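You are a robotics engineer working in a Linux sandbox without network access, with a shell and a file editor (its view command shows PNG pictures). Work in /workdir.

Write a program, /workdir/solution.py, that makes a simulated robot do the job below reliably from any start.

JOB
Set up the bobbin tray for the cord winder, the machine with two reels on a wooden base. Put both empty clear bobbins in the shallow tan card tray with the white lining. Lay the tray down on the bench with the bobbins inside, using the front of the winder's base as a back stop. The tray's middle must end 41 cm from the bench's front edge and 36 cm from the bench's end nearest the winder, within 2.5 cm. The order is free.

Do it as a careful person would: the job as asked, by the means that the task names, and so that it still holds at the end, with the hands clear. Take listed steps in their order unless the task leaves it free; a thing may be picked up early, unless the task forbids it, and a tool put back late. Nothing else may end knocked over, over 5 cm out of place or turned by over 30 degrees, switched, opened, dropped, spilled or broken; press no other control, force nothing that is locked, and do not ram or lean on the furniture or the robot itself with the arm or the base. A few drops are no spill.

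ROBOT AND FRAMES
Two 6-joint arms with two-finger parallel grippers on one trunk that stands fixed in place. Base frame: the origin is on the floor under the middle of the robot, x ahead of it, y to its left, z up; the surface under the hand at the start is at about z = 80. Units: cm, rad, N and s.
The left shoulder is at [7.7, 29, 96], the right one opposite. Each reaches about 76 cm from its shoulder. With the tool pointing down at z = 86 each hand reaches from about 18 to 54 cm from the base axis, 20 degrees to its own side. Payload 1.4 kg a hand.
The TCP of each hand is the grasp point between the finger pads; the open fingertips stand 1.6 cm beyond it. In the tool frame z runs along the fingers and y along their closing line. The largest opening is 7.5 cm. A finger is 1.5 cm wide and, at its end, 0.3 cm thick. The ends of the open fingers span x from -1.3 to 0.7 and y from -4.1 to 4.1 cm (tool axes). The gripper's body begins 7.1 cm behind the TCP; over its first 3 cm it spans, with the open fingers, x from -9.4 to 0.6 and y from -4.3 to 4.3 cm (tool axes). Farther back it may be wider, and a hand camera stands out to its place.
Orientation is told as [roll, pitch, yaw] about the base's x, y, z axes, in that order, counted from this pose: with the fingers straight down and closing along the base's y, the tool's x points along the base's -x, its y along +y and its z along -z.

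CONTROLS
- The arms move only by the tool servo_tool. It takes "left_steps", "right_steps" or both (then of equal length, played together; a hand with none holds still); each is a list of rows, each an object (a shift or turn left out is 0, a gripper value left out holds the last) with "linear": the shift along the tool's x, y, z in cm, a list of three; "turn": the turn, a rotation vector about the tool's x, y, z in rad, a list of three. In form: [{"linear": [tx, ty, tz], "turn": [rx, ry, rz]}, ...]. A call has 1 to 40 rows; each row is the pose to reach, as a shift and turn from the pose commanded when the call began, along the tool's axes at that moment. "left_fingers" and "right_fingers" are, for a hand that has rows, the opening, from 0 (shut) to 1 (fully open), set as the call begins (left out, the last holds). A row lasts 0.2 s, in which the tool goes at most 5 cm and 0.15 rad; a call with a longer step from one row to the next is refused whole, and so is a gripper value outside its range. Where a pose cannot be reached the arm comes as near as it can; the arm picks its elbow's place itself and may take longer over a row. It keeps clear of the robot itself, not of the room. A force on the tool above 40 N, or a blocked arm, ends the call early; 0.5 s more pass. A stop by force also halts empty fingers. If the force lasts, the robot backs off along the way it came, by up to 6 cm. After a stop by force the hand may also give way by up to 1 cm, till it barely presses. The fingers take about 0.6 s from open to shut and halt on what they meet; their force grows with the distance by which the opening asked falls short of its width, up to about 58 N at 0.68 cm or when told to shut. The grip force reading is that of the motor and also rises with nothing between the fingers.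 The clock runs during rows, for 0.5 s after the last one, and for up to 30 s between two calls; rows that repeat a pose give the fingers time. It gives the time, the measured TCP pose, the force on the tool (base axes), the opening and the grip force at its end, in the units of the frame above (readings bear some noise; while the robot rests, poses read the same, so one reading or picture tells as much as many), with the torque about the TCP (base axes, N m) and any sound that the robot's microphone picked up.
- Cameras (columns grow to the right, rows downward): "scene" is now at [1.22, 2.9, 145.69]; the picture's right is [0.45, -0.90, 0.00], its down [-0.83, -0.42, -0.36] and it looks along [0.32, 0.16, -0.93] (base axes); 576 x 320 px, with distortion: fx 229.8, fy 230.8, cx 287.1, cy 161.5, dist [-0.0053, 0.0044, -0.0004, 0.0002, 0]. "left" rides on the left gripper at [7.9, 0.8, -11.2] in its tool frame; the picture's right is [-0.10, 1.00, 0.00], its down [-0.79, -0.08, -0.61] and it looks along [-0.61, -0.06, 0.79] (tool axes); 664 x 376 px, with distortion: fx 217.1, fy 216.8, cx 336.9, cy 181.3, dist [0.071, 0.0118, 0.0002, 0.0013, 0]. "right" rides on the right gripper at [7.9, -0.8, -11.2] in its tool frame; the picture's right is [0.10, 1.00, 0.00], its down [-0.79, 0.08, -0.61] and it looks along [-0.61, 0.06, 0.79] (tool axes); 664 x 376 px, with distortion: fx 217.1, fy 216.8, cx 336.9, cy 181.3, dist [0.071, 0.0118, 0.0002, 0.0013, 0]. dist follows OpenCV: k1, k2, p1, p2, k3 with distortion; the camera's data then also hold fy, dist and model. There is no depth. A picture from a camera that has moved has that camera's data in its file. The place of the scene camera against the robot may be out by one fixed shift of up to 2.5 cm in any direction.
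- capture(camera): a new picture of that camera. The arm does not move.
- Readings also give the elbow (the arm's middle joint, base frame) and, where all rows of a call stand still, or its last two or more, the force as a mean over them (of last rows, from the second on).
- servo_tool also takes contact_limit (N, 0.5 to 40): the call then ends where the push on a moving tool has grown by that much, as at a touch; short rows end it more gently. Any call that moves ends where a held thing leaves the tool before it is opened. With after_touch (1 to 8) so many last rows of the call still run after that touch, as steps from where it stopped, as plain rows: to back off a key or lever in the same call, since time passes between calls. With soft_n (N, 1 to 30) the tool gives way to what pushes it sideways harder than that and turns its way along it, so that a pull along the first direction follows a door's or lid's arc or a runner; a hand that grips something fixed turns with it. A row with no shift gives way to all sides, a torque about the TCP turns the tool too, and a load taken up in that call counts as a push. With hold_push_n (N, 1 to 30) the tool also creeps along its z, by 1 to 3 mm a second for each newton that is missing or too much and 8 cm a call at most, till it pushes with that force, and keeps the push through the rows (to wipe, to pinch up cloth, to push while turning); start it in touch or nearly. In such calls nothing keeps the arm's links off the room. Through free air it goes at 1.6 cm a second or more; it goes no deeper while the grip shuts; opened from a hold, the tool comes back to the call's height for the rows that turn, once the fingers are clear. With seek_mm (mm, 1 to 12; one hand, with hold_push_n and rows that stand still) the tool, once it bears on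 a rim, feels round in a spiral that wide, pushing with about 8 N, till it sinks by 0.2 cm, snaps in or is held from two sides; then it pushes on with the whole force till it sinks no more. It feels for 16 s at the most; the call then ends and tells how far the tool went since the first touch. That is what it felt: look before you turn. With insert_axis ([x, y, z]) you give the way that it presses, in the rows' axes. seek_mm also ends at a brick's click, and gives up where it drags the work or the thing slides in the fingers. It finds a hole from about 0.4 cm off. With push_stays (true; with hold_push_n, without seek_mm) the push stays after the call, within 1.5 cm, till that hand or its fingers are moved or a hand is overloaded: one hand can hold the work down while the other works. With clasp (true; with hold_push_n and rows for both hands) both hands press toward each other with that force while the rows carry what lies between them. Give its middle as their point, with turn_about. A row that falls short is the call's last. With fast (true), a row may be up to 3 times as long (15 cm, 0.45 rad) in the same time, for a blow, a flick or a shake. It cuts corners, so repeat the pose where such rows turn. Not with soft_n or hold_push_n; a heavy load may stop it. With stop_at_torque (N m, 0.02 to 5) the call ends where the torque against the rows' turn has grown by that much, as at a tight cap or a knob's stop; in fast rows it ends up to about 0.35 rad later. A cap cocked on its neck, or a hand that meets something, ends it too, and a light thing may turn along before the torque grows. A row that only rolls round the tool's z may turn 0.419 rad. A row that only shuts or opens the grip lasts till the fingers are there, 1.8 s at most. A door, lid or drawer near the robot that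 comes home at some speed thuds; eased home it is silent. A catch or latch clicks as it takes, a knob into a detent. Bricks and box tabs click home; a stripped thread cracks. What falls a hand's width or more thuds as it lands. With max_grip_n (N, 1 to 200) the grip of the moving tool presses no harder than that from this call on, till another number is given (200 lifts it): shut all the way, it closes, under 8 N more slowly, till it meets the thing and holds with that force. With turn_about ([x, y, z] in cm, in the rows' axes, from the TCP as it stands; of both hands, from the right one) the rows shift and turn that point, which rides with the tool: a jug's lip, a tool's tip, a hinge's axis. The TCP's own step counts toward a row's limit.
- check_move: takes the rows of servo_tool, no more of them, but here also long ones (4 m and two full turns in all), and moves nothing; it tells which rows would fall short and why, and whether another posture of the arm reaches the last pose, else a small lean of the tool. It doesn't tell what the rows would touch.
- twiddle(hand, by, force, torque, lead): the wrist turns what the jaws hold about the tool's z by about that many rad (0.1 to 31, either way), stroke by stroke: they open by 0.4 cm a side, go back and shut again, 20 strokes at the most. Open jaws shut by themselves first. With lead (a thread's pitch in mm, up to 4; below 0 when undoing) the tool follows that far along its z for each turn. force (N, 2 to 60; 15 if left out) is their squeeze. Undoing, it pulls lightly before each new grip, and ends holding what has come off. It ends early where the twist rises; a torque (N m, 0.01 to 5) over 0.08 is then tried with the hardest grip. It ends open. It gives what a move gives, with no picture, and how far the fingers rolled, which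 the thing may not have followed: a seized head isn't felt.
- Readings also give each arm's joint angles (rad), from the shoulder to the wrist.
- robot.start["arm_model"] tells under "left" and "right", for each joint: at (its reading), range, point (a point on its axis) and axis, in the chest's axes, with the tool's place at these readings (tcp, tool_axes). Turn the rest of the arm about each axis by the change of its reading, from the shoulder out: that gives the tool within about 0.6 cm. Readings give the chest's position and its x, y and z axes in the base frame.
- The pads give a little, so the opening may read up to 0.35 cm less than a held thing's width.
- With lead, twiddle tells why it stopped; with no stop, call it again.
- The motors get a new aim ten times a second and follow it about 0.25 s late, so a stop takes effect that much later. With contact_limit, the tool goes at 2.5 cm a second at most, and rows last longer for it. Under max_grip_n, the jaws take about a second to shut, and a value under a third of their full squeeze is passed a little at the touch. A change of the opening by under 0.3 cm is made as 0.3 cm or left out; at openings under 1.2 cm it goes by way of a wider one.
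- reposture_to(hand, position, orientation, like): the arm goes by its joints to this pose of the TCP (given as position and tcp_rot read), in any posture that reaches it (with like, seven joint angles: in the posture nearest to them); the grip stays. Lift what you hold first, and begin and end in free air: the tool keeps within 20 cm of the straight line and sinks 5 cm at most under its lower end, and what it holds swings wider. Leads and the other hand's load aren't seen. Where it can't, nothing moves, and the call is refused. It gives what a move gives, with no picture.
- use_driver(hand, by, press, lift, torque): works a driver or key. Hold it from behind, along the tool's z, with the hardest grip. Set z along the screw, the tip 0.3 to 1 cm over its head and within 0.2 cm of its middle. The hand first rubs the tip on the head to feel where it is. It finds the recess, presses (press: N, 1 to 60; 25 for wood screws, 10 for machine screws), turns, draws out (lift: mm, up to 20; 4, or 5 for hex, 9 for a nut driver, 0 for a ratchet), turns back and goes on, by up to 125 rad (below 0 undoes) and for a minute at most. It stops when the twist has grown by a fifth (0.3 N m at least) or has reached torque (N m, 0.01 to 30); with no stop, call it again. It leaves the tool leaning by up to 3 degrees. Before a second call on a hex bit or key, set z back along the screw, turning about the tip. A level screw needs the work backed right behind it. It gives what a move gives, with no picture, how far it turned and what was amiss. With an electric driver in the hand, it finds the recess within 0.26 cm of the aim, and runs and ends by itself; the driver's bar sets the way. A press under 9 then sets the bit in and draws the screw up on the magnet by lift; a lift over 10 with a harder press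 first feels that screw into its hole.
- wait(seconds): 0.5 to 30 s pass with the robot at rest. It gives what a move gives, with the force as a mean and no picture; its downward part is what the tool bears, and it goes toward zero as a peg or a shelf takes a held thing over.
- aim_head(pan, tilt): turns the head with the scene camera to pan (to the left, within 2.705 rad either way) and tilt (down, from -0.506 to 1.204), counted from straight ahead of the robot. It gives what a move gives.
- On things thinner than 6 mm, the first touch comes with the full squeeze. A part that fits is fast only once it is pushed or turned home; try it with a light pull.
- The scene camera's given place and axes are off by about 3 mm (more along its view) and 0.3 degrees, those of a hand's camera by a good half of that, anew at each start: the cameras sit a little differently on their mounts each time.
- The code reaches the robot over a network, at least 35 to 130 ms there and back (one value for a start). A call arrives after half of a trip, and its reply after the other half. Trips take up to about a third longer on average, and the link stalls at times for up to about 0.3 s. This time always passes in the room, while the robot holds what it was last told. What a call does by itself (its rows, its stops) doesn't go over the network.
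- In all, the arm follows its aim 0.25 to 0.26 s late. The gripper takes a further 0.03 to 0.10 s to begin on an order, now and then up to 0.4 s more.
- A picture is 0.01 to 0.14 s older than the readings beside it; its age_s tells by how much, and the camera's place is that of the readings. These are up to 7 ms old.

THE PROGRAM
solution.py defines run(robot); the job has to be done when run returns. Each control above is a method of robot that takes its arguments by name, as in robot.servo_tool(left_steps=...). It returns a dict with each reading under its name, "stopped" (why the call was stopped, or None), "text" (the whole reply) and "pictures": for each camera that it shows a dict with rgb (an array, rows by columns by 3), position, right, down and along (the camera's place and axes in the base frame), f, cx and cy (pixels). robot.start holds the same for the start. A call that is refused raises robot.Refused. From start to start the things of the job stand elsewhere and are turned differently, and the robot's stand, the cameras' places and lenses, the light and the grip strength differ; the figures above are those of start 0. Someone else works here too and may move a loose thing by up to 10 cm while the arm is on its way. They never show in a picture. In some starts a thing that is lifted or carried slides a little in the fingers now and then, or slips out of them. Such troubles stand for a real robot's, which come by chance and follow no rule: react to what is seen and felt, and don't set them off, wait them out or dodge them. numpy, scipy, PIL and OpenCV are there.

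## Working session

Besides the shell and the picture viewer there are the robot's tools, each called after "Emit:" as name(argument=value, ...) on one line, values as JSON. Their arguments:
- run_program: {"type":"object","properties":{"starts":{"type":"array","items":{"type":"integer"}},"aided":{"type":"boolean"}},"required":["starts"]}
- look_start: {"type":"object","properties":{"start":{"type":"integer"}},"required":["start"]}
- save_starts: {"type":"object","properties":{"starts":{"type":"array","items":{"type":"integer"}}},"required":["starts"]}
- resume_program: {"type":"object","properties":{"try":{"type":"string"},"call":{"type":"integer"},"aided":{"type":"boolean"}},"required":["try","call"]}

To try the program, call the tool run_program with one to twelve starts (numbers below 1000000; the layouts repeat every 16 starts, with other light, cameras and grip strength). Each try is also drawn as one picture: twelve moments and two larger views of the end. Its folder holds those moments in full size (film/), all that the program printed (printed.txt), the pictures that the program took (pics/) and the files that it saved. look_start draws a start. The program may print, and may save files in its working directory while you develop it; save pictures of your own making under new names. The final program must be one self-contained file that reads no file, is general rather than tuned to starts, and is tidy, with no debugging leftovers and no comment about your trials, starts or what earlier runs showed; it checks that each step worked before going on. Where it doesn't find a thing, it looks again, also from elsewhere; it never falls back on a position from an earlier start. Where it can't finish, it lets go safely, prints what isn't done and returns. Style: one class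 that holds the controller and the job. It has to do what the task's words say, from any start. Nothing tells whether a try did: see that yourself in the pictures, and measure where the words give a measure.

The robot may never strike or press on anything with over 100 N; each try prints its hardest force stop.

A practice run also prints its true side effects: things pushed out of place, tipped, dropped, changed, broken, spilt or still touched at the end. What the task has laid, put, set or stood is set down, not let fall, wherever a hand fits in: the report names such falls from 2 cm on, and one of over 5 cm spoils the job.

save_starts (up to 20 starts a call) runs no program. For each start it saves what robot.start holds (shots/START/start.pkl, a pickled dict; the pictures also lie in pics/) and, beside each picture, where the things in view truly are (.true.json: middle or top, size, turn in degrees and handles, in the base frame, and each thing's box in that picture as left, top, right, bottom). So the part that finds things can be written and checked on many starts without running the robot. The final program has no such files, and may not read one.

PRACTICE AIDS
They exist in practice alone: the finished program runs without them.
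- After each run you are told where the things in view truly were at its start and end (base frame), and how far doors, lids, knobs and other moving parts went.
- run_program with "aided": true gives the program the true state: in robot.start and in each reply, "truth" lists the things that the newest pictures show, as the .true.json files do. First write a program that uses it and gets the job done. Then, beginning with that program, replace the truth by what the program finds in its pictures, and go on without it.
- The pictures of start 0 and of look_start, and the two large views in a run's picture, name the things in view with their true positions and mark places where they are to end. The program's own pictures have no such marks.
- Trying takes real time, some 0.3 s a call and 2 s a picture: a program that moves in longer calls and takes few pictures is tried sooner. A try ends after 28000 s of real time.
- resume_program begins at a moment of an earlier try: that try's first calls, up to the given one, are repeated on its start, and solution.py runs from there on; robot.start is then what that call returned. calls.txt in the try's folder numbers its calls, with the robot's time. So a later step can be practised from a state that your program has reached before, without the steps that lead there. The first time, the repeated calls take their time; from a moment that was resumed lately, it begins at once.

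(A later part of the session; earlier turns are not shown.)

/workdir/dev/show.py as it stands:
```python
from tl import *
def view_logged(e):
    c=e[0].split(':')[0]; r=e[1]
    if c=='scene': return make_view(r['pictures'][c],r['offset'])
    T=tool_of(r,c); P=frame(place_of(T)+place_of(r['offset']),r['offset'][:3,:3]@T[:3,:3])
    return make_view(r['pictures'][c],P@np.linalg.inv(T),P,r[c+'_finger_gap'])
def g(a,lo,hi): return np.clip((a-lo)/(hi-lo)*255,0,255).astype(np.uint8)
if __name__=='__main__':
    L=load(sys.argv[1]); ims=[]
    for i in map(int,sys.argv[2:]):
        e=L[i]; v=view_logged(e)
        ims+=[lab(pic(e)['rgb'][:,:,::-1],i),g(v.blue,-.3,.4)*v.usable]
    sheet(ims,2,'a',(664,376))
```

```bash
cd /workdir; cut -c1-200 runs/013_start13/trace.txt | sed -n 150,260p; cat runs/013_start13/printed.txt; grep -n check_move runs/013_start13/calls.txt | wc -l;  sed -n 92,100p runs/013_start13/calls.txt | cut -c1-300
```

```text
 285.3   carry_bobbin<bring_bobbin right [37.71 -7.26 86.87] p15 y-0 err [0.29 0.16 0.26] 0.6 F [-1.7, -2.2, -0.8] gap 4.44  
 285.3 look 24 right carry_bobbin<bring_bobbin bobbin[38.  -6.1 86.3]y179.0t91 bobbin[54.   9.7 81.5]y80.0t90 tray[38.2 -3.  81.9]y-90.0t0
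 286.7   set_down<carry_bobbin right [37.88 -7.07 87.13] p15 y-0 err [-0.12 -0.1   0.01] 0.3 F [-0.1, -1.2, -1.8] gap 4.44  
 288.5   set_down<carry_bobbin right [37.88 -7.07 82.35] p15 y-0 err [0.35 0.3  0.95] 1.3 F [1.2, -0.2, 1.9] gap 4.44  
 289.7   set_down<carry_bobbin right [37.88 -7.07 82.35] p15 y-0 err [0.07 0.   0.12] 0.3 F [-2.1, -0.3, 2.5] gap 4.44  
 291.3   fingers right 5.7 -> 5.74 0.1
 292.6   withdraw<park right [37.53 -7.13 84.31] p15 y0 err [-0.39 -0.45 -1.21] 1.8 F [0.1, 0.1, -2.2] gap 5.74  
 293.8   withdraw<park right [37.53 -7.13 84.31] p15 y0 err [-0.04 -0.01  0.03] 0.3 F [-0.7, -2.0, -3.0] gap 5.74  
 296.1   withdraw<park right [34.23 -7.11 97.  ] p14 y0 err [-0.08 -0.03 -0.04] 0.3 F [0.0, -1.1, -2.8] gap 5.74  
 299.1   park<look_around right [ 27. -38. 102.] p20 y-15 err [-0.15  0.18 -0.06] 1.2 F [0.6, 1.5, -1.8] gap 5.74  
 300.7   fingers right 7.5 -> 7.51 0.2
 301.8 look 25 scene look_around<survey bobbin[37.9 -6.1 81.7]y180.0t90 bobbin[54.   9.7 81.5]y80.0t90 tray[38.1 -3.1 81.9]y-90.0t0
 301.8 SURVEY tray [37.6 -4.3 80. ] 0.3 m0.73 stop [64.82 -7.43 80.  ] goal [63.68 -7.43 80.  ] [53.48  8.45 81.44]L82 m0.84 [ 55.   -36.53  81.46]L49 m0.75
 306.8   work_with<work_with left [33.55 -4.3  97.  ] p15 y-0 err [-0.12 -0.12  0.46] 0.7 F [-3.6, 5.3, -2.5] gap 7.48  
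 306.8 look 26 left calibrate<calibrate bobbin[37.9 -6.1 81.7]y180.0t90 bobbin[54.   9.7 81.5]y80.0t90 tray[38.1 -3.1 81.9]y-90.0t0
 306.8 CAL left [ 0.76  0.49 -0.02] [4.43 1.38 1.81] m0.74
 306.8 INSIDE [-0.32 -2.93  1.7 ]
 306.8 INSIDE [-0.32 -2.93  1.7 ]
 311.4   confirm_bobbin<bring_bobbin left [54.   12.38 97.  ] p15 y-98 err [-0.11 -3.91  0.99] 16.5 F [-16.0, 6.0, -8.4] gap 7.48 OUT 
 312.4   confirm_bobbin<bring_bobbin left [54.   12.38 97.  ] p15 y-98 err [ 0.03 -3.61 -0.13] 14.6 F [-9.8, 2.3, -8.4] gap 7.48 OUT 
 312.4 SETBACK the left hand stayed 3.6 cm short of a pose
 317.2   park<look_around left [ 27.  38. 102.] p20 y15 err [-2.07  1.08  4.88] 8.5 F [0.3, -0.1, 1.0] gap 7.48  
 317.2 SETBACK the left hand stayed 5.4 cm short of a pose
 318.4   park<look_around left [ 27.  38. 102.] p20 y15 err [-0.1   0.2   0.15] 0.6 F [1.9, 1.3, 2.9] gap 7.48  
 319.8   fingers left 7.5 -> 7.48 0.2
 320.9 look 27 scene look_around<survey bobbin[37.9 -6.1 81.7]y180.0t90 bobbin[54.   9.7 81.5]y80.0t90 tray[38.1 -3.1 81.9]y-90.0t0
 320.9 SURVEY tray [37.6  -4.29 80.  ] 0.2 m0.73 stop [64.82 -7.43 80.  ] goal [63.68 -7.43 80.  ] [53.5   8.51 81.44]L83 m0.85 [ 55.   -36.54  81.46]L49 m0.75
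 325.9   work_with<work_with left [33.55 -4.29 97.  ] p15 y-0 err [-0.06 -0.07  0.42] 0.9 F [-5.1, 8.4, -3.5] gap 7.48  
 325.9 look 28 left calibrate<calibrate bobbin[37.9 -6.1 81.7]y180.0t90 bobbin[54.   9.7 81.5]y80.0t90 tray[38.1 -3.1 81.9]y-90.0t0
 325.9 CAL left [ 0.75  0.49 -0.04] [4.33 1.37 1.83] m0.75
 325.9 INSIDE [-0.32 -2.93  1.7 ]
 325.9 INSIDE [-0.32 -2.93  1.7 ]
 330.9   confirm_bobbin<bring_bobbin left [54.58 16.99 97.  ] p30 y-97 err [ 0.59 -2.11  0.3 ] 8.5 F [-13.1, 0.4, -6.2] gap 7.48 OUT 
 331.7   confirm_bobbin<bring_bobbin left [54.58 16.99 97.  ] p30 y-97 err [ 0.9  -2.1   0.35] 8.6 F [-3.8, -1.1, -3.1] gap 7.48 OUT 
 331.7 SETBACK the left hand stayed 2.3 cm short of a pose
 336.7   park<look_around left [ 27.  38. 102.] p20 y15 err [-1.31  0.62  3.08] 6.5 F [2.5, -0.8, 1.1] gap 7.48  
 337.9   park<look_around left [ 27.  38. 102.] p20 y15 err [-0.34  0.15  0.13] 0.8 F [2.1, 2.1, 3.4] gap 7.48  
 339.3   fingers left 7.5 -> 7.48 0.1
 340.4 look 29 scene look_around<survey bobbin[37.9 -6.1 81.7]y180.0t90 bobbin[54.   9.7 81.5]y80.0t90 tray[38.1 -3.1 81.9]y-90.0t0
 340.4 SURVEY tray [37.6 -4.3 80. ] 0.3 m0.72 stop [64.82 -7.43 80.  ] goal [63.68 -7.43 80.  ] [53.48  8.51 81.44]L82 m0.83 [ 55.   -36.53  81.46]L48 m0.76
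Setback: the left hand doesn't hold what it should (gap 0.0 cm).
Setback: the right hand doesn't hold what it should (gap 0.0 cm).
Setback: the left hand stayed 4.6 cm short of a pose.
Setback: the left hand stayed 5.5 cm short of a pose.
Setback: the left hand stayed 3.6 cm short of a pose.
Setback: the left hand stayed 5.9 cm short of a pose.
Setback: the left hand stayed 3.5 cm short of a pose.
Setback: the left hand stayed 5.2 cm short of a pose.
Setback: the left hand stayed 4.6 cm short of a pose.
Setback: the left hand stayed 5.7 cm short of a pose.
Setback: the left hand stayed 3.6 cm short of a pose.
Setback: the left hand stayed 5.4 cm short of a pose.
Setback: the left hand stayed 2.3 cm short of a pose.
Not done: 1 of the 2 bobbins seen in the tray.
Not done: the tray is not at its place against the winder's base.
953
92 118.2 s check_move
93 122.0 s servo_tool
94 122.1 s capture
95 122.5 s check_move
96 122.6 s check_move
97 122.8 s check_move
98 122.8 s check_move
99 126.6 s servo_tool
100 127.6 s servo_tool
```

```bash
cd /workdir; cut -c1-200 runs/013_start10/trace.txt | grep -v "fingers\|park<" | head -120; cat runs/013_start10/printed.txt
```

```text
   8.7 look 0 scene look_around<survey bobbin[ 40.8 -22.6  82.2]y-104.0t0 bobbin[41.1  9.1 82.2]y93.0t0 tray[32.9 -6.9 81.9]y-90.0t0
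   8.7 SURVEY tray [31.96 -5.52 80.  ] -0.1 m0.74 stop [59.48 -4.92 80.  ] goal [58.16 -4.92 80.  ] [40.3  10.37 82.19]S m0.93 [ 39.97 -21.29  82.2 ]S m0.91 [ 48.97 -33.8   82.2 ]S m0.64
  16.0   work_with<work_with left [27.91 -5.52 97.  ] p15 y-0 err [0.07 0.18 0.47] 1.1 F [-3.9, 6.9, -3.8] gap 7.49  
  16.0 look 1 left calibrate<calibrate bobbin[ 40.8 -22.6  82.2]y-104.0t0 bobbin[41.1  9.1 82.2]y93.0t0 tray[32.9 -6.9 81.9]y-90.0t0
  16.0 CAL left [-0.44  2.45 -0.02] [ 1.07  2.02 -3.09] m0.78
  16.0 INSIDE
  18.5   confirm_bobbin<bring_bobbin left [36.79 10.37 97.  ] p15 y-0 err [-0.04 -0.2  -0.5 ] 1.3 F [4.7, -3.8, 1.2] gap 7.49  
  18.5 look 2 left spot_bobbin<spot_bobbin bobbin[ 40.8 -22.6  82.2]y-104.0t0 bobbin[41.1  9.1 82.2]y93.0t0 tray[32.9 -6.9 81.9]y-90.0t0
  18.5 SPOT [40.81 11.   81.97]S m0.93
  22.1   pick_bobbin<bring_bobbin left [40.81 11.   88.67] p15 y-0 err [ 0.1  -0.23  0.91] 1.3 F [0.0, -0.5, 2.6] gap 5.3  
  23.2   pick_bobbin<bring_bobbin left [40.81 11.   88.67] p15 y-0 err [-0.15  0.07 -0.27] 0.5 F [-6.3, 3.4, -1.3] gap 5.3  
  23.2 look 3 left spot_bobbin<spot_bobbin bobbin[ 40.8 -22.6  82.2]y-104.0t0 bobbin[45.7  1.2 82.2]y92.0t0 tray[32.9 -6.9 81.9]y-90.0t0
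  23.2 SETBACK no bobbin is where one was expected
  25.8   withdraw<park left [38.42 11.05 97.  ] p15 y-0 err [ 0.06  0.26 -1.06] 1.6 F [0.0, -0.2, -3.5] gap 5.3  
  31.2 look 4 scene look_around<survey bobbin[ 40.8 -22.6  82.2]y-104.0t0 bobbin[45.7  1.2 82.2]y92.0t0 tray[32.9 -6.9 81.9]y-90.0t0
  31.2 SURVEY tray [31.95 -5.51 80.  ] -0.1 m0.74 stop [59.48 -4.92 80.  ] goal [58.16 -4.92 80.  ] [44.91  2.49 82.2 ]S m0.92 [ 39.97 -21.27  82.21]S m0.90 [ 48.93 -33.75  82.21]S m0.63
  36.6   work_with<work_with left [27.9  -5.51 97.  ] p15 y-0 err [-0.18  0.15  0.36] 0.7 F [-2.2, 6.6, -1.8] gap 7.49  
  36.6 look 5 left calibrate<calibrate bobbin[ 40.8 -22.6  82.2]y-104.0t0 bobbin[45.7  1.2 82.2]y92.0t0 tray[32.9 -6.9 81.9]y-90.0t0
  36.6 CAL left [-0.45  2.55  0.03] [ 0.93  2.12 -3.27] m0.78
  36.6 INSIDE
  39.1   confirm_bobbin<bring_bobbin left [41.62  3.69 97.  ] p15 y-20 err [-0.08 -0.27  0.18] 0.3 F [2.7, -3.9, 3.0] gap 7.49  
  39.1 look 6 left spot_bobbin<spot_bobbin bobbin[ 40.8 -22.6  82.2]y-104.0t0 bobbin[45.7  1.2 82.2]y92.0t0 tray[32.9 -6.9 81.9]y-90.0t0
  39.1 SPOT [45.01  3.07 82.18]S m0.94
  42.8   pick_bobbin<bring_bobbin left [45.01  3.07 88.88] p15 y-20 err [-0.04 -0.13  0.35] 0.3 F [-8.3, 5.7, -1.1] gap 5.3  
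  42.8 look 7 left spot_bobbin<spot_bobbin bobbin[ 40.8 -22.6  82.2]y-104.0t0 bobbin[45.7  1.2 82.2]y92.0t0 tray[32.9 -6.9 81.9]y-90.0t0
  42.8 SPOT [45.16  3.13 82.06]S m0.94
  45.2   pick_bobbin<bring_bobbin left [45.16  3.13 83.76] p15 y-20 err [-0.   -0.02  0.08] 0.3 F [1.1, -1.5, 2.3] gap 5.3  
  45.2 look 8 left spot_bobbin<spot_bobbin bobbin[ 40.8 -22.6  82.2]y-104.0t0 bobbin[45.7  1.2 82.2]y92.0t0 tray[32.9 -6.9 81.9]y-90.0t0
  45.2 SPOT [45.33  3.11 82.13]S m0.92
  51.9   carry_bobbin<bring_bobbin left [45.04  3.23 88.02] p15 y-20 err [-0.2   0.26 -1.19] 1.4 F [-4.5, 2.5, -3.2] gap 2.7  
  52.8   carry_bobbin<bring_bobbin left [45.04  3.23 88.02] p15 y-20 err [ 0.13 -0.04  0.34] 0.3 F [8.9, -6.4, 1.7] gap 2.7  
  54.2   carry_bobbin<bring_bobbin left [43.19  2.33 88.81] p30 y-20 err [0.16 0.01 0.12] 0.5 F [5.3, -4.5, -0.1] gap 2.7  
  58.9 DROPPED 0.15
  60.9   carry_bobbin<bring_bobbin left [31.96 -2.51 88.02] p15 y-0 err [0.08 0.1  0.62] 0.8 F [-3.1, 7.5, -1.3] gap 0.0  
  60.9 SETBACK the left hand doesn't hold what it should (gap 0.0 cm)
  64.2   withdraw<park left [29.76 -2.34 97.  ] p15 y0 err [-0.13  0.05 -1.06] 1.2 F [-2.9, 5.7, -4.1] gap 2.99  
  70.6 look 9 scene look_around<survey bobbin[ 40.8 -22.6  82.2]y-104.0t0 bobbin[44.9  1.  82.2]y77.0t0 tray[32.9 -6.9 81.9]y-90.0t0
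  70.6 SURVEY tray [31.95 -5.51 80.  ] -0.1 m0.74 stop [59.48 -4.92 80.  ] goal [58.16 -4.92 80.  ] [44.11  2.26 82.19]S m0.92 [ 39.97 -21.28  82.2 ]S m0.90 [ 48.96 -33.83  82.21]S m0.63
  75.1   work_with<work_with right [27.9  -5.51 97.  ] p15 y-0 err [-0.23 -0.17  0.16] 0.5 F [-1.7, -3.3, -1.9] gap 7.49  
  75.1 look 10 right calibrate<calibrate bobbin[ 40.8 -22.6  82.2]y-104.0t0 bobbin[44.9  1.  82.2]y77.0t0 tray[32.9 -6.9 81.9]y-90.0t0
  75.1 CAL right [-0.94  1.05  0.17] [-0.75  2.01 -1.94] m0.81
  75.1 INSIDE
  77.8   confirm_bobbin<bring_bobbin right [41.07  0.51 97.  ] p15 y30 err [-0.02  0.17  0.15] 0.7 F [-5.7, -3.9, -1.7] gap 7.49  
  77.8 look 11 right spot_bobbin<spot_bobbin bobbin[ 40.8 -22.6  82.2]y-104.0t0 bobbin[44.9  1.  82.2]y77.0t0 tray[32.9 -6.9 81.9]y-90.0t0
  77.8 SPOT [44.44  2.44 82.11]S m0.96
  81.7   pick_bobbin<bring_bobbin right [44.44  2.44 88.81] p15 y30 err [-0.28 -0.15  0.02] 0.5 F [-0.3, -1.3, -0.7] gap 5.3  
  81.7 look 12 right spot_bobbin<spot_bobbin bobbin[ 40.8 -22.6  82.2]y-104.0t0 bobbin[44.9  1.  82.2]y77.0t0 tray[32.9 -6.9 81.9]y-90.0t0
  81.7 SPOT [44.51  2.72 82.26]S m0.95
  84.1   pick_bobbin<bring_bobbin right [44.51  2.72 83.96] p15 y30 err [0.43 0.35 0.46] 0.7 F [4.3, 2.6, 1.6] gap 5.3  
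  85.1   pick_bobbin<bring_bobbin right [44.51  2.72 83.96] p15 y30 err [-0.14 -0.16 -0.82] 0.6 F [8.9, 6.9, -0.3] gap 5.3  
  86.1   pick_bobbin<bring_bobbin right [44.51  2.72 83.96] p15 y30 err [-0.14 -0.13 -0.39] 0.8 F [-2.7, -2.1, -1.8] gap 5.3  
  87.0   pick_bobbin<bring_bobbin right [44.51  2.72 83.96] p15 y30 err [-0.03 -0.04 -0.41] 0.3 F [6.7, 5.2, -0.7] gap 5.3  
  87.0 look 13 right spot_bobbin<spot_bobbin bobbin[ 40.8 -22.6  82.2]y-104.0t0 bobbin[44.9  1.  82.2]y77.0t0 tray[32.9 -6.9 81.9]y-90.0t0
  87.0 SPOT [44.55  2.85 82.47]S m0.95
  88.5   pick_bobbin<bring_bobbin right [44.55  2.85 84.17] p15 y30 err [-0.05 -0.07 -0.12] 0.2 F [-0.1, -0.8, -1.9] gap 5.3  
  94.8   carry_bobbin<bring_bobbin right [44.59  2.79 89.26] p15 y30 err [-0.01 -0.02 -0.55] 0.3 F [-4.1, -3.6, -2.9] gap 2.76  
  95.7   carry_bobbin<bring_bobbin right [44.59  2.79 89.26] p15 y30 err [ 0.06 -0.02  0.09] 0.2 F [2.6, 3.7, -0.7] gap 2.76  
  97.1   carry_bobbin<bring_bobbin right [40.84  1.19 89.82] p30 y30 err [0.01 0.   0.35] 0.4 F [4.9, 4.5, 0.8] gap 2.76  
 101.8 DROPPED 0.3
 104.0   carry_bobbin<bring_bobbin right [31.96 -2.51 89.26] p15 y-0 err [ 0.04 -0.01 -0.08] 0.2 F [5.6, 4.1, 0.6] gap 0.0  
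 104.0 SETBACK the right hand doesn't hold what it should (gap 0.0 cm)
 107.8   withdraw<park right [29.92 -2.57 97.  ] p15 y0 err [-0.12  0.12 -0.19] 0.1 F [2.8, 2.5, -0.3] gap 2.99  
 114.1 look 14 scene look_around<survey bobbin[ 40.8 -22.6  82.2]y-104.0t0 bobbin[48.6  4.3 81.5]y124.0t90 tray[32.9 -6.9 81.9]y-90.0t0
 114.1 SURVEY tray [31.95 -5.5  80.  ] -0.1 m0.74 stop [59.48 -4.92 80.  ] goal [58.16 -4.92 80.  ] [ 39.97 -21.28  82.2 ]S m0.91 [47.8   5.53 81.45]L123 m0.86 [ 48.94 -33.8   82.21]S m0.64
 118.5   work_with<work_with right [27.9 -5.5 97. ] p15 y-0 err [-0.22 -0.31  0.22] 0.4 F [-3.1, -4.1, -2.4] gap 7.49  
 118.5 look 15 right calibrate<calibrate bobbin[ 40.8 -22.6  82.2]y-104.0t0 bobbin[48.6  4.3 81.5]y124.0t90 tray[32.9 -6.9 81.9]y-90.0t0
 118.5 CAL right [-0.92  1.18  0.22] [-0.87  2.33 -2.15] m0.80
 118.5 INSIDE
 121.2   confirm_bobbin<bring_bobbin right [ 36.51 -21.89  97.  ] p15 y10 err [-0.15  0.08  0.06] 0.4 F [-6.3, -0.5, -3.1] gap 7.49  
 121.2 look 16 right spot_bobbin<spot_bobbin bobbin[ 40.8 -22.6  82.2]y-104.0t0 bobbin[48.6  4.3 81.5]y124.0t90 tray[32.9 -6.9 81.9]y-90.0t0
 121.2 SPOT [ 40.12 -21.79  82.05]S m0.93
 124.9   pick_bobbin<bring_bobbin right [ 40.12 -21.79  88.75] p15 y10 err [0.4  0.13 0.6 ] 0.9 F [-1.0, 1.6, 1.9] gap 5.3  
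 125.8   pick_bobbin<bring_bobbin right [ 40.12 -21.79  88.75] p15 y10 err [-0.04  0.02 -0.17] 0.1 F [0.2, 1.3, 0.0] gap 5.3  
 125.8 look 17 right spot_bobbin<spot_bobbin bobbin[ 40.8 -22.6  82.2]y-104.0t0 bobbin[48.6  4.3 81.5]y124.0t90 tray[32.9 -6.9 81.9]y-90.0t0
 125.8 SPOT [ 40.3  -21.5   82.11]S m0.93
 128.0   pick_bobbin<bring_bobbin right [ 40.3  -21.5   83.81] p15 y10 err [-0.01 -0.07  0.09] 0.1 F [0.1, 0.1, 2.1] gap 5.3  
 128.0 look 18 right spot_bobbin<spot_bobbin bobbin[ 40.8 -22.6  82.2]y-104.0t0 bobbin[48.6  4.3 81.5]y124.0t90 tray[32.9 -6.9 81.9]y-90.0t0
 128.0 SPOT [ 40.41 -21.19  82.15]S m0.94
 129.4   pick_bobbin<bring_bobbin right [ 40.41 -21.19  83.85] p15 y10 err [-0.27 -0.16 -0.24] 0.6 F [-5.0, -0.8, 0.6] gap 5.3  
 130.4   pick_bobbin<bring_bobbin right [ 40.41 -21.19  83.85] p15 y10 err [-0.1   0.07 -0.21] 0.5 F [-2.3, -0.2, 0.7] gap 5.3  
 136.4   carry_bobbin<bring_bobbin right [ 40.42 -21.06  88.47] p15 y10 err [-0.22 -0.08 -0.82] 1.0 F [-0.1, -0.4, -3.7] gap 2.73  
 137.3   carry_bobbin<bring_bobbin right [ 40.42 -21.06  88.47] p15 y10 err [0.09 0.02 0.11] 0.3 F [0.8, 0.3, -2.3] gap 2.73  
 139.7   carry_bobbin<bring_bobbin right [31.94 -8.5  88.47] p15 y-0 err [0.35 0.23 0.43] 1.1 F [1.8, 0.2, -0.4] gap 2.73  
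 139.7 look 19 right carry_bobbin<bring_bobbin bobbin[32.7 -9.9 87.2]y-114.0t1 bobbin[48.6  4.3 81.5]y124.0t90 tray[32.9 -6.9 81.9]y-90.0t0
 140.9   set_down<carry_bobbin right [32.13 -8.36 88.9 ] p15 y-0 err [-0.22 -0.12 -0.03] 0.2 F [-3.4, -4.4, -0.8] gap 2.73  
 142.7   set_down<carry_bobbin right [32.13 -8.36 83.91] p15 y-0 err [0.19 0.15 0.55] 0.4 F [0.2, 0.6, 1.4] gap 2.73  
 143.6   set_down<carry_bobbin right [32.13 -8.36 83.91] p15 y-0 err [0.07 0.07 0.17] 0.2 F [0.0, 1.8, 4.3] gap 2.73  
 147.0   withdraw<park right [31.79 -8.27 86.11] p15 y-0 err [-0.28 -0.43 -1.18] 1.4 F [2.2, 0.3, -2.3] gap 4.03  
 148.1   withdraw<park right [31.79 -8.27 86.11] p15 y-0 err [-0.1  -0.03  0.04] 0.1 F [0.1, -1.3, -2.4] gap 4.03  
 150.2   withdraw<park right [28.8 -8.3 97. ] p15 y-0 err [ 0.02  0.19 -0.01] 0.1 F [1.1, -0.2, -2.1] gap 4.03  
 155.7 look 20 scene look_around<survey bobbin[32.6 -9.9 82.5]y-114.0t0 bobbin[48.6  4.3 81.5]y124.0t90 tray[32.9 -6.9 81.9]y-90.0t0
 155.7 SURVEY tray [31.96 -5.51 80.  ] -0.1 m0.74 stop [59.48 -4.92 80.  ] goal [58.16 -4.92 80.  ] [47.8   5.56 81.45]L124 m0.86 [ 48.95 -33.78  82.2 ]S m0.63
 161.2   work_with<work_with left [27.9  -5.51 97.  ] p15 y-0 err [-0.12  0.12  0.63] 0.7 F [-3.3, 6.5, -2.3] gap 7.49  
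 161.2 look 21 left calibrate<calibrate bobbin[32.6 -9.9 82.5]y-114.0t0 bobbin[48.6  4.3 81.5]y124.0t90 tray[32.9 -6.9 81.9]y-90.0t0
 161.2 CAL left [-0.44  2.46  0.07] [ 1.21  2.18 -3.1 ] m0.77
 161.2 INSIDE [-0.32 -2.99  2.45]
 161.2 INSIDE [-0.32 -2.99  2.45]
 164.9   confirm_bobbin<bring_bobbin left [45.56  8.84 97.  ] p15 y-56 err [-0.09 -0.32 -0.05] 0.3 F [-11.7, 5.0, -4.4] gap 7.49  
 164.9 look 22 left spot_bobbin<spot_bobbin bobbin[32.6 -9.9 82.5]y-114.0t0 bobbin[48.6  4.3 81.5]y124.0t90 tray[32.9 -6.9 81.9]y-90.0t0
 164.9 SPOT [47.6   6.38 81.32]L-55 m0.87
 169.1   pick_bobbin<bring_bobbin left [47.6   6.38 87.07] p15 y-55 err [0.15 0.14 0.51] 0.5 F [2.3, -1.3, 3.4] gap 6.81  
 170.1   pick_bobbin<bring_bobbin left [47.6   6.38 87.07] p15 y-55 err [ 0.02  0.08 -0.22] 0.3 F [-1.3, 1.9, 0.9] gap 6.81  
 170.1 look 23 left spot_bobbin<spot_bobbin bobbin[32.6 -9.9 82.5]y-114.0t0 bobbin[48.6  4.3 81.5]y124.0t90 tray[32.9 -6.9 81.9]y-90.0t0
 170.1 SPOT [47.75  6.01 81.48]L123 m0.85
 173.2   pick_bobbin<bring_bobbin left [47.75  6.01 82.23] p15 y-55 err [ 0.07 -0.02  0.29] 0.3 F [0.0, 0.6, 1.9] gap 6.81  
 173.2 look 24 left spot_bobbin<spot_bobbin bobbin[32.6 -9.9 82.5]y-114.0t0 bobbin[48.6  4.3 81.5]y124.0t90 tray[32.9 -6.9 81.9]y-90.0t0
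 173.2 SPOT [47.84  6.09 81.67]L125 m0.80
 180.9   carry_bobbin<bring_bobbin left [47.69  5.98 86.96] p15 y-55 err [-0.35  0.25 -1.55] 1.5 F [-3.0, 1.3, -2.6] gap 4.47  
 182.1   carry_bobbin<bring_bobbin left [47.69  5.98 86.96] p15 y-55 err [ 0.14 -0.05  0.33] 0.3 F [9.4, -5.8, 0.8] gap 4.47  
 185.1   carry_bobbin<bring_bobbin left [31.96 -2.51 86.96] p15 y-0 err [ 0.16 -0.14  0.03] 0.4 F [1.8, -1.4, -0.6] gap 4.47  
 185.1 look 25 left carry_bobbin<bring_bobbin bobbin[32.6 -9.9 82.5]y-114.0t0 bobbin[32.8 -4.4 86. ]y-179.0t91 tray[32.9 -6.9 81.9]y-90.0t0
 186.3   set_down<carry_bobbin left [32.14 -2.46 86.99] p15 y-0 err [ 0.07 -0.13  0.04] 0.3 F [4.3, -4.6, -1.5] gap 4.47  
 188.0   set_down<carry_bobbin left [32.14 -2.46 82.55] p15 y-0 err [-0.03 -0.11  1.04] 0.8 F [0.0, -0.1, 1.5] gap 4.47  
 189.2   set_down<carry_bobbin left [32.14 -2.46 82.55] p15 y-0 err [-0.1   0.11  0.  ] 0.3 F [-3.0, 2.7, 1.5] gap 4.47  
 192.1   withdraw<park left [31.67 -2.46 84.53] p15 y0 err [-0.15  0.52 -1.41] 1.7 F [1.6, -1.6, -1.7] gap 5.77  
 193.3   withdraw<park left [31.67 -2.46 84.53] p15 y0 err [-0.03  0.02 -0.06] 0.5 F [-1.7, 2.7, -2.5] gap 5.77  
 195.5   withdraw<park left [28.38 -2.45 97.  ] p15 y-0 err [-0.05 -0.09 -0.04] 0.4 F [1.2, 0.8, -1.6] gap 5.77  
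 201.7 look 26 scene look_around<survey bobbin[ 32.6 -10.   82.5]y-114.0t0 bobbin[32.7 -4.2 81.7]y-180.0t90 tray[32.9 -6.9 81.9]y-90.0t0
 201.7 SURVEY tray [31.95 -5.51 80.  ] -0.1 m0.74 stop [59.48 -4.92 80.  ] goal [58.16 -4.92 80.  ] [ 48.91 -33.73  82.21]S m0.63
 207.8   work_with<work_with left [27.9  -5.51 97.  ] p15 y-0 err [0.01 0.22 0.54] 0.7 F [-2.5, 5.6, -2.6] gap 7.46  
Setback: no bobbin is where one was expected.
Setback: the left hand doesn't hold what it should (gap 0.0 cm).
Setback: the right hand doesn't hold what it should (gap 0.0 cm).
Not done: 1 of the 2 bobbins seen in the tray.
```

```bash
cd /workdir; cut -c1-200 runs/013_start10/trace.txt | grep -v "fingers\|park<" | sed -n 121,220p; cd dev; python show.py 013_start10 27 28; cat t10.py t11.py mkdata.py tl.py
```

```text
 207.8 look 27 left calibrate<calibrate bobbin[ 32.6 -10.   82.5]y-114.0t0 bobbin[32.7 -4.2 81.7]y-180.0t90 tray[32.9 -6.9 81.9]y-90.0t0
 207.8 CAL left [-0.45  2.51  0.09] [ 1.02  2.17 -3.17] m0.78
 207.8 INSIDE [-0.32 -2.99  2.45] [-0.32  2.93  1.7 ]
 207.8 INSIDE [-0.32 -2.99  2.45] [-0.32  2.93  1.7 ]
 212.9   bring_tray<run left [29.47  3.02 88.1 ] p25 y-0 err [-0.13 -0.24 -0.54] 0.8 F [3.0, -6.4, 0.9] gap 2.57  
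 213.8   bring_tray<run left [29.47  3.02 88.1 ] p25 y-0 err [ 0.04 -0.02  0.05] 0.4 F [1.4, -4.0, 0.4] gap 2.57  
 213.8 look 28 left calibrate<calibrate bobbin[ 32.6 -10.   82.5]y-114.0t0 bobbin[32.7 -4.2 81.7]y-180.0t90 tray[32.9 -6.9 81.9]y-90.0t0
 213.8 CAL left [-0.92  2.18 -0.17] [ 2.23  1.89 -2.84] m0.72
 215.7   bring_tray<run left [31.47  3.02 86.1 ] p25 y-0 err [0.14 0.06 0.75] 0.9 F [-1.5, 0.1, 1.3] gap 2.57  
 216.6   bring_tray<run left [31.47  3.02 86.1 ] p25 y-0 err [ 0.01  0.05 -0.03] 0.1 F [-1.1, 1.4, 2.2] gap 2.57  
 218.2   bring_tray<run left [31.47  3.02 82.6 ] p25 y-0 err [ 0.13 -0.22  0.08] 0.1 F [-1.0, -0.3, 2.1] gap 2.57  
 219.2   bring_tray<run left [31.47  3.02 82.6 ] p25 y-0 err [-0.06  0.12 -0.31] 0.3 F [0.5, -1.9, 0.4] gap 2.57  
 220.1   bring_tray<run left [31.47  3.02 82.6 ] p25 y-0 err [-0.09  0.12 -0.29] 0.4 F [1.1, 0.3, -0.9] gap 2.57  
 221.1   bring_tray<run left [31.47  3.02 82.6 ] p25 y-0 err [-0.12  0.16 -0.25] 0.4 F [1.9, -3.3, -0.6] gap 2.57  
 225.2   carry_tray<bring_tray left [31.4   3.15 85.35] p25 y-0 err [-0.32  0.27 -0.62] 0.9 F [1.5, -0.7, -3.8] gap 0.23  
 226.2   carry_tray<bring_tray left [31.38  3.74 85.15] p25 y0 err [ 0.16 -0.21  0.34] 0.1 F [3.8, -4.9, -2.6] gap 0.23  
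 228.3   carry_tray<bring_tray left [39.43  3.74 85.15] p25 y0 err [-0.15  0.1   0.57] 0.8 F [-4.4, 3.8, -1.6] gap 0.23  
 229.3   set_down<carry_tray left [39.43  3.74 85.72] p25 y0 err [ 0.1  -0.13  0.13] 0.7 F [-3.7, 2.5, -0.4] gap 0.23  
 230.8   set_down<carry_tray left [39.43  3.74 82.15] p25 y0 err [ 0.17 -0.2   0.39] 0.1 F [0.3, -0.4, 2.0] gap 0.23  
 231.8   set_down<carry_tray left [39.43  3.74 82.15] p25 y0 err [ 0.2  -0.14  0.15] 0.3 F [3.2, -4.1, 2.4] gap 0.23  
 233.8   carry_tray<bring_tray left [42.13  3.74 82.3 ] p25 y0 err [-0.26  0.06 -0.02] 0.4 F [-4.4, 2.3, 0.5] gap 0.23  
 236.7   withdraw<park left [41.59  3.71 84.16] p25 y0 err [-0.24  0.44 -1.34] 1.9 F [-0.3, 0.9, -2.9] gap 2.63  
 237.8   withdraw<park left [41.59  3.71 84.16] p25 y0 err [0.03 0.11 0.1 ] 0.3 F [2.2, -2.5, -0.8] gap 2.63  
 240.2   withdraw<park left [35.77  3.76 97.  ] p25 y-0 err [ 0.01 -0.03 -0.1 ] 0.3 F [-0.6, 2.2, -3.8] gap 2.63  
 246.2 look 29 scene look_around<survey bobbin[43.  -9.4 82.5]y-114.0t0 bobbin[43.1 -3.6 81.7]y-179.0t90 tray[43.4 -6.4 81.9]y-90.0t0
 246.2 SURVEY tray [42.31 -4.97 80.  ] 0.3 m0.77 stop [59.48 -4.92 80.  ] goal [58.16 -4.92 80.  ] [ 48.96 -33.8   82.21]S m0.64
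 251.7   work_with<work_with left [35.26 -4.97 97.  ] p25 y-0 err [0.06 0.13 0.59] 0.6 F [-0.9, 3.0, -0.5] gap 7.49  
 251.7 look 30 left calibrate<calibrate bobbin[43.  -9.4 82.5]y-114.0t0 bobbin[43.1 -3.6 81.7]y-179.0t90 tray[43.4 -6.4 81.9]y-90.0t0
 251.7 CAL left [-0.66  2.19  0.01] [ 2.25  2.17 -2.64] m0.77
 251.7 INSIDE [-0.32 -2.99  2.45] [0.   2.93 1.7 ]
 251.7 INSIDE [-0.32 -2.99  2.45] [0.   2.93 1.7 ]
 255.8   bring_tray<run left [38.26  3.54 88.1 ] p40 y0 err [-0.27 -0.14 -0.66] 0.6 F [0.8, -1.0, 0.0] gap 2.6  
 256.7   bring_tray<run left [38.26  3.54 88.1 ] p40 y0 err [-0.03  0.11 -0.24] 0.4 F [-0.6, -2.1, -1.2] gap 2.6  
 256.7 look 31 left calibrate<calibrate bobbin[43.  -9.4 82.5]y-114.0t0 bobbin[43.1 -3.6 81.7]y-179.0t90 tray[43.4 -6.4 81.9]y-90.0t0
 256.7 CAL left [-1.22  2.05 -0.18] [ 3.04  1.93 -2.22] m0.72
 258.6   bring_tray<run left [40.26  3.54 86.1 ] p40 y0 err [-0.02  0.2   0.75] 0.7 F [-0.5, -0.8, -0.1] gap 2.6  
 259.5   bring_tray<run left [40.26  3.54 86.1 ] p40 y0 err [ 0.04 -0.06  0.01] 0.3 F [-3.2, 3.1, -0.2] gap 2.6  
 261.1   bring_tray<run left [40.26  3.54 82.6 ] p40 y0 err [ 0.41 -0.42  0.48] 0.9 F [-0.6, 0.2, 2.1] gap 2.6  
 262.0   bring_tray<run left [40.26  3.54 82.6 ] p40 y0 err [-0.01  0.01 -0.12] 0.1 F [0.5, -0.7, 1.1] gap 2.6  
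 265.5   carry_tray<bring_tray left [40.23  3.66 85.41] p40 y0 err [-0.57  0.61 -1.46] 2.5 F [0.6, -1.0, -2.4] gap 0.23  
 266.7   carry_tray<bring_tray left [40.23  3.66 85.41] p40 y0 err [-0.07  0.1  -0.05] 0.3 F [0.7, -1.2, -1.7] gap 0.23  
 267.7   carry_tray<bring_tray left [40.28  3.73 85.21] p40 y0 err [-0.11  0.02  0.16] 0.5 F [-1.0, -0.5, -1.2] gap 0.23  
 271.0   carry_tray<bring_tray left [55.44  3.73 85.21] p40 y0 err [ 0.27 -0.67  1.52] 2.2 F [-8.0, 5.8, -2.2] gap 0.23  
 272.2   carry_tray<bring_tray left [55.44  3.73 85.21] p40 y0 err [ 0.01 -0.07 -0.01] 0.4 F [-3.3, 1.6, -0.2] gap 0.23  
 273.1   set_down<carry_tray left [55.44  3.73 85.2 ] p40 y0 err [ 0.01 -0.07  0.  ] 0.4 F [-4.0, 3.2, -0.2] gap 0.23  
 274.6   set_down<carry_tray left [55.44  3.73 82.21] p40 y0 err [ 0.18 -0.04  0.5 ] 0.5 F [1.7, -1.4, 2.3] gap 0.23  
 275.6   set_down<carry_tray left [55.44  3.73 82.21] p40 y0 err [0.25 0.   0.29] 0.6 F [2.7, -2.6, 2.5] gap 0.23  
 277.3   carry_tray<bring_tray left [58.14  3.73 82.5 ] p40 y0 err [-0.86 -0.03  0.05] 1.0 F [-12.1, 6.0, 2.5] gap 0.23  
 278.5   carry_tray<bring_tray left [58.14  3.73 82.5 ] p40 y0 err [-0.78 -0.02  0.11] 1.9 F [-14.3, 5.5, 3.8] gap 0.23  
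 281.4   withdraw<park left [58.19  3.72 84.39] p40 y0 err [ 0.04  0.13 -2.03] 0.9 F [3.3, -3.3, -1.7] gap 2.63  
 282.8   withdraw<park left [58.19  3.72 84.39] p40 y0 err [0.12 0.05 0.14] 0.0 F [1.4, -0.9, -1.5] gap 2.63  
 285.4   withdraw<park left [47.76  3.79 97.  ] p40 y0 err [ 0.19 -0.02  0.32] 0.8 F [3.4, -0.9, -1.1] gap 2.63  
 291.6 look 32 scene look_around<survey bobbin[59.8 -9.6 82.5]y-115.0t0 bobbin[56.6 -3.7 81.7]y-1.0t90 tray[60.1 -6.5 81.9]y-91.0t0
 291.6 SURVEY tray [59.06 -5.11 80.  ] -0.7 m0.80 stop [59.48 -4.92 80.  ] goal [58.16 -4.92 80.  ] [ 48.95 -33.8   82.2 ]S m0.65
 297.0   work_with<work_with left [48.83 -2.37 97.  ] p35 y-15 err [0.04 0.   1.06] 1.2 F [-7.1, 6.9, -3.2] gap 7.49  
 297.0 look 33 left calibrate<calibrate bobbin[59.8 -9.6 82.5]y-115.0t0 bobbin[56.6 -3.7 81.7]y-1.0t90 tray[60.1 -6.5 81.9]y-91.0t0
 297.0 CAL left [-0.69  1.94  0.02] [ 2.86  1.92 -2.12] m0.79
 297.0 INSIDE [ 0.33 -3.32  2.45]
 303.8 look 34 scene look_around<search_bobbin bobbin[59.8 -9.6 82.5]y-115.0t0 bobbin[56.6 -3.7 81.7]y-1.0t90 tray[60.1 -6.5 81.9]y-91.0t0
 306.3 look 35 scene look_around<search_bobbin bobbin[59.8 -9.6 82.5]y-115.0t0 bobbin[56.6 -3.7 81.7]y-1.0t90 tray[60.1 -6.5 81.9]y-91.0t0
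 309.7 look 36 scene look_around<search_bobbin bobbin[59.8 -9.6 82.5]y-115.0t0 bobbin[56.6 -3.7 81.7]y-1.0t90 tray[60.1 -6.5 81.9]y-91.0t0
 313.4   look_around<search_bobbin left [ 32.  20. 100.] p20 y-0 err [-0.62  0.21 -0.04] 0.7 F [-5.2, 1.1, -4.1] gap 7.49  
 313.4 look 37 left look_around<search_bobbin bobbin[59.8 -9.6 82.5]y-115.0t0 bobbin[56.6 -3.7 81.7]y-1.0t90 tray[60.1 -6.5 81.9]y-91.0t0
 317.4   look_around<search_bobbin left [ 46.  20. 100.] p20 y-0 err [ 0.27 -0.28  0.36] 0.8 F [-6.9, 2.0, -3.3] gap 7.49  
 317.4 look 38 left look_around<search_bobbin bobbin[59.8 -9.6 82.5]y-115.0t0 bobbin[56.6 -3.7 81.7]y-1.0t90 tray[60.1 -6.5 81.9]y-91.0t0
 321.0   look_around<search_bobbin left [ 32.   0. 100.] p20 y-20 err [-0.07  0.19  0.03] 0.5 F [-2.6, 4.4, -2.7] gap 7.49  
 321.0 look 39 left look_around<search_bobbin bobbin[59.8 -9.6 82.5]y-115.0t0 bobbin[56.6 -3.7 81.7]y-1.0t90 tray[60.1 -6.5 81.9]y-91.0t0
 329.0   look_around<search_bobbin right [ 32. -20. 100.] p20 y-0 err [-0.5  -0.   -0.08] 1.0 F [-3.3, -1.9, -2.9] gap 7.49  
 329.0 look 40 right look_around<search_bobbin bobbin[59.8 -9.6 82.5]y-115.0t0 tray[60.1 -6.5 81.9]y-91.0t0
 332.0   look_around<search_bobbin right [ 46. -20. 100.] p20 y-0 err [0.21 0.04 0.4 ] 0.9 F [-9.2, -1.1, -5.6] gap 7.49  
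 332.0 look 41 right look_around<search_bobbin bobbin[59.8 -9.6 82.5]y-115.0t0 bobbin[56.6 -3.7 81.7]y-1.0t90 tray[60.1 -6.5 81.9]y-91.0t0
 335.8   look_around<search_bobbin right [ 32.   0. 100.] p20 y20 err [ 0.16 -0.06  0.09] 0.6 F [-3.4, -4.9, -3.6] gap 7.49  
 335.8 look 42 right look_around<search_bobbin bobbin[59.8 -9.6 82.5]y-115.0t0 tray[60.1 -6.5 81.9]y-91.0t0
 342.6 look 43 scene look_around<survey bobbin[59.8 -9.6 82.5]y-115.0t0 tray[60.1 -6.5 81.9]y-91.0t0
 342.6 SURVEY tray [59.08 -5.12 80.  ] -0.7 m0.79 stop [59.48 -4.92 80.  ] goal [58.16 -4.92 80.  ] [ 49.04 -33.86  82.2 ]S m0.63
from show import *
D=pickle.load(open('inside.pkl','rb')); ims=[]
for k,(v,tr,B) in list(D.items()):
    if len(B)<int(sys.argv[1]): continue
    l=v.light-np.median(v.light[tray_depths(v,tr.pose,v.rays)[2]>0])
    ims+=[lab(cv2.resize(g(l,-.6,.3),(260,170)),f"{k[0][2:]}"),cv2.resize(g(v.blue,.1,.35),(260,170))]
sheet(ims[:54],6)
from show import *
D=pickle.load(open('inside.pkl','rb'))
flanges = rings((FLANGE_RADIUS + CORE_RADIUS) / 2, BOBBIN_LENGTH - FLANGE_THICKNESS)
poses = []
for lying, yaw in [(False, 0)] + [(True, yaw) for yaw in range(0, 180, 30)]:
    pose = bobbin_pose([0, 0, CARD + height_of_middle(lying)], yaw, lying)
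    room = TRAY_HALF - CARD - carry_over(pose, flanges)[:, :2].max(axis=0)
    poses += [shifted(pose, [x, y, 0]) for x in np.linspace(-room[0], room[0], 25) for y in np.linspace(-room[1], room[1], 45)]
poses = np.array(poses)
def inside(view,tray,dark=0.3,core=0,wall=FLANGE_TINT,tint=0.035,n=3):
    outline, mouth, lining = tray_depths(view, tray.pose, view.rays)
    scale = view.focal / np.linalg.norm(place_of(tray.pose) - place_of(view.camera))
    known = view.usable & (np.abs([outline, mouth, lining]).min(axis=0) > 1 + 0.15 * scale)
    on_lining = known & (lining > 0)
    def spots(image):
        image=np.where(on_lining, blur_within(image, on_lining, 0.15 * scale), 9)
        image=cv2.morphologyEx(image, cv2.MORPH_TOPHAT, disc(2.1 * scale))
        return image-np.median(image[on_lining])
    faint=spots(view.blue)/tint+spots(-view.light)/dark
    strong = blur_within(view.blue - tray_backdrop(view, tray), known & ~on_lining, 0.15 * scale)
    evidence = np.clip(np.where(on_lining, faint, strong / wall), -0.5, 1)
    pts=np.vstack([flanges,np.c_[np.zeros((core,2)),np.linspace(-1.4,1.4,core)]])
    points = carry_over(tray.pose, pts @ poses[:, :3, :3].transpose(0, 2, 1)+ poses[:, None, :3, 3])
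    weight = np.where(points[..., 2] > place_of(tray.pose)[2] + TRAY_HEIGHT,read_at(view, known, points), read_at(view, known & (mouth > 0), points))
    found, free = [], np.ones(len(poses), bool)
    while len(found) < n:
        score = free * (weight * read_at(view, evidence, points)).sum(axis=1) / (weight.sum(axis=1) + 4)
        best = (score * (1 + 0.2 * poses[:, 2, 2])).argmax()
        found.append((poses[best],score[best]))
        free &= np.linalg.norm(poses[:, :2, 3] - poses[best, :2, 3], axis=1) > 1.8 * FLANGE_RADIUS
        hull = cv2.convexHull(project(view, points[best]).astype(np.int32))
        cv2.fillConvexPoly(evidence, hull, 0)
        cv2.polylines(evidence, [hull], True, 0, int(scale))
    return found
for kw in eval(sys.argv[1]):
    T=[];F=[];E=[]
    for k,(v,tr,B) in D.items():
        f=inside(v,tr,n=len(B)+1,**kw)
        T+=[s for p,s in f[:-1]]; F.append(f[-1][1])
        E+=[min(np.linalg.norm(place_of(p)[:2]-b[:2]) for b,t in B) for p,s in f[:-1]]
    print(kw,'true',np.sort(T)[:6],'false',np.sort(F)[::-1][:6],'err',np.sort(E)[::-1][:5])
from show import *
import os
D=pickle.load(open('inside.pkl','rb')) if os.path.exists('inside.pkl') else {}
for a in sys.argv[1:]:
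  for d in sorted(glob.glob(f'/workdir/runs/{a}*')):
    n=d.split('/')[-1]; L=load(n); last=None
    for i,e in enumerate(L):
        if 'calibrate' in e[0] and e[1][e[0].split(':')[0]+'_position'][2]>93 and e[1]['truth']:
            T=true_tray(e)
            if T is None: continue
            B=[(carry_over(np.linalg.inv(T),t['centre']),t['tilt']) for t in true_bobs(e)]
            B=[b for b in B if (np.abs(b[0][:2])<TRAY_HALF).all()]
            key=(e[0],len(B),round(T[0,3]))
            if key==last: continue
            last=key
            v=view_logged(e); tr=find_tray(v,1.5,6,e[1]['tray'])
            if tr is None: continue
            if tr.pose[0,0]*T[0,0]<0: B=[(b*[-1,-1,1],t) for b,t in B]
            u=project(v,carry_over(tr.pose,np.vstack([rectangle(TRAY_HALF+2,0),rectangle(TRAY_HALF+2,6)])))
            x0,y0=np.maximum(u.min(0),0).astype(int); x1,y1=u.max(0).astype(int); w=np.s_[y0:y1,x0:x1]
            for k,val in vars(v).items():
                if isinstance(val,np.ndarray) and val.shape[:2]==(376,664): setattr(v,k,val[w].copy())
            v.lens=v.lens-[[0,0,x0],[0,0,y0],[0,0,0]]; v.rgb=pic(e)['rgb'][w].copy()
            D[n,i]=(v,tr,B)
pickle.dump(D,open('inside.pkl','wb')); print(len(D))
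from util import load,pic,sheet,lab,big,glob,pickle
from see import *
import sys,time
np.set_printoptions(precision=2,suppress=True,linewidth=170)
def tool_of(r,h): return frame(r[h+'_position'],Rotation.from_euler('xyz',r[h+'_tcp_rot']).as_matrix()@POINTING_DOWN)
def view_of(e,bias=np.eye(4)):
    c=e[0].split(':')[0]; r=e[1]
    if c=='scene': return make_view(r['pictures'][c],bias)
    T=tool_of(r,c); C=frame(place_of(T))@bias@frame(-place_of(T))
    return make_view(r['pictures'][c],C,C@T,r[c+'_finger_gap'])
def true_tray(e):
    T=[t for t in e[1]['truth'] if 'tray' in t['name'] and 'centre' in t]
    if not T or T[0]['tilt']>0: return None
    return frame([*T[0]['centre'][:2],80],turn('z',T[0]['yaw']+90))
def true_bobs(e): return [t for t in e[1]['truth'] if 'bobbin' in t['name']]
RUNS=['003','004_start1','004_start2','004_start5','004_start6','004_start8','004_start9']
```

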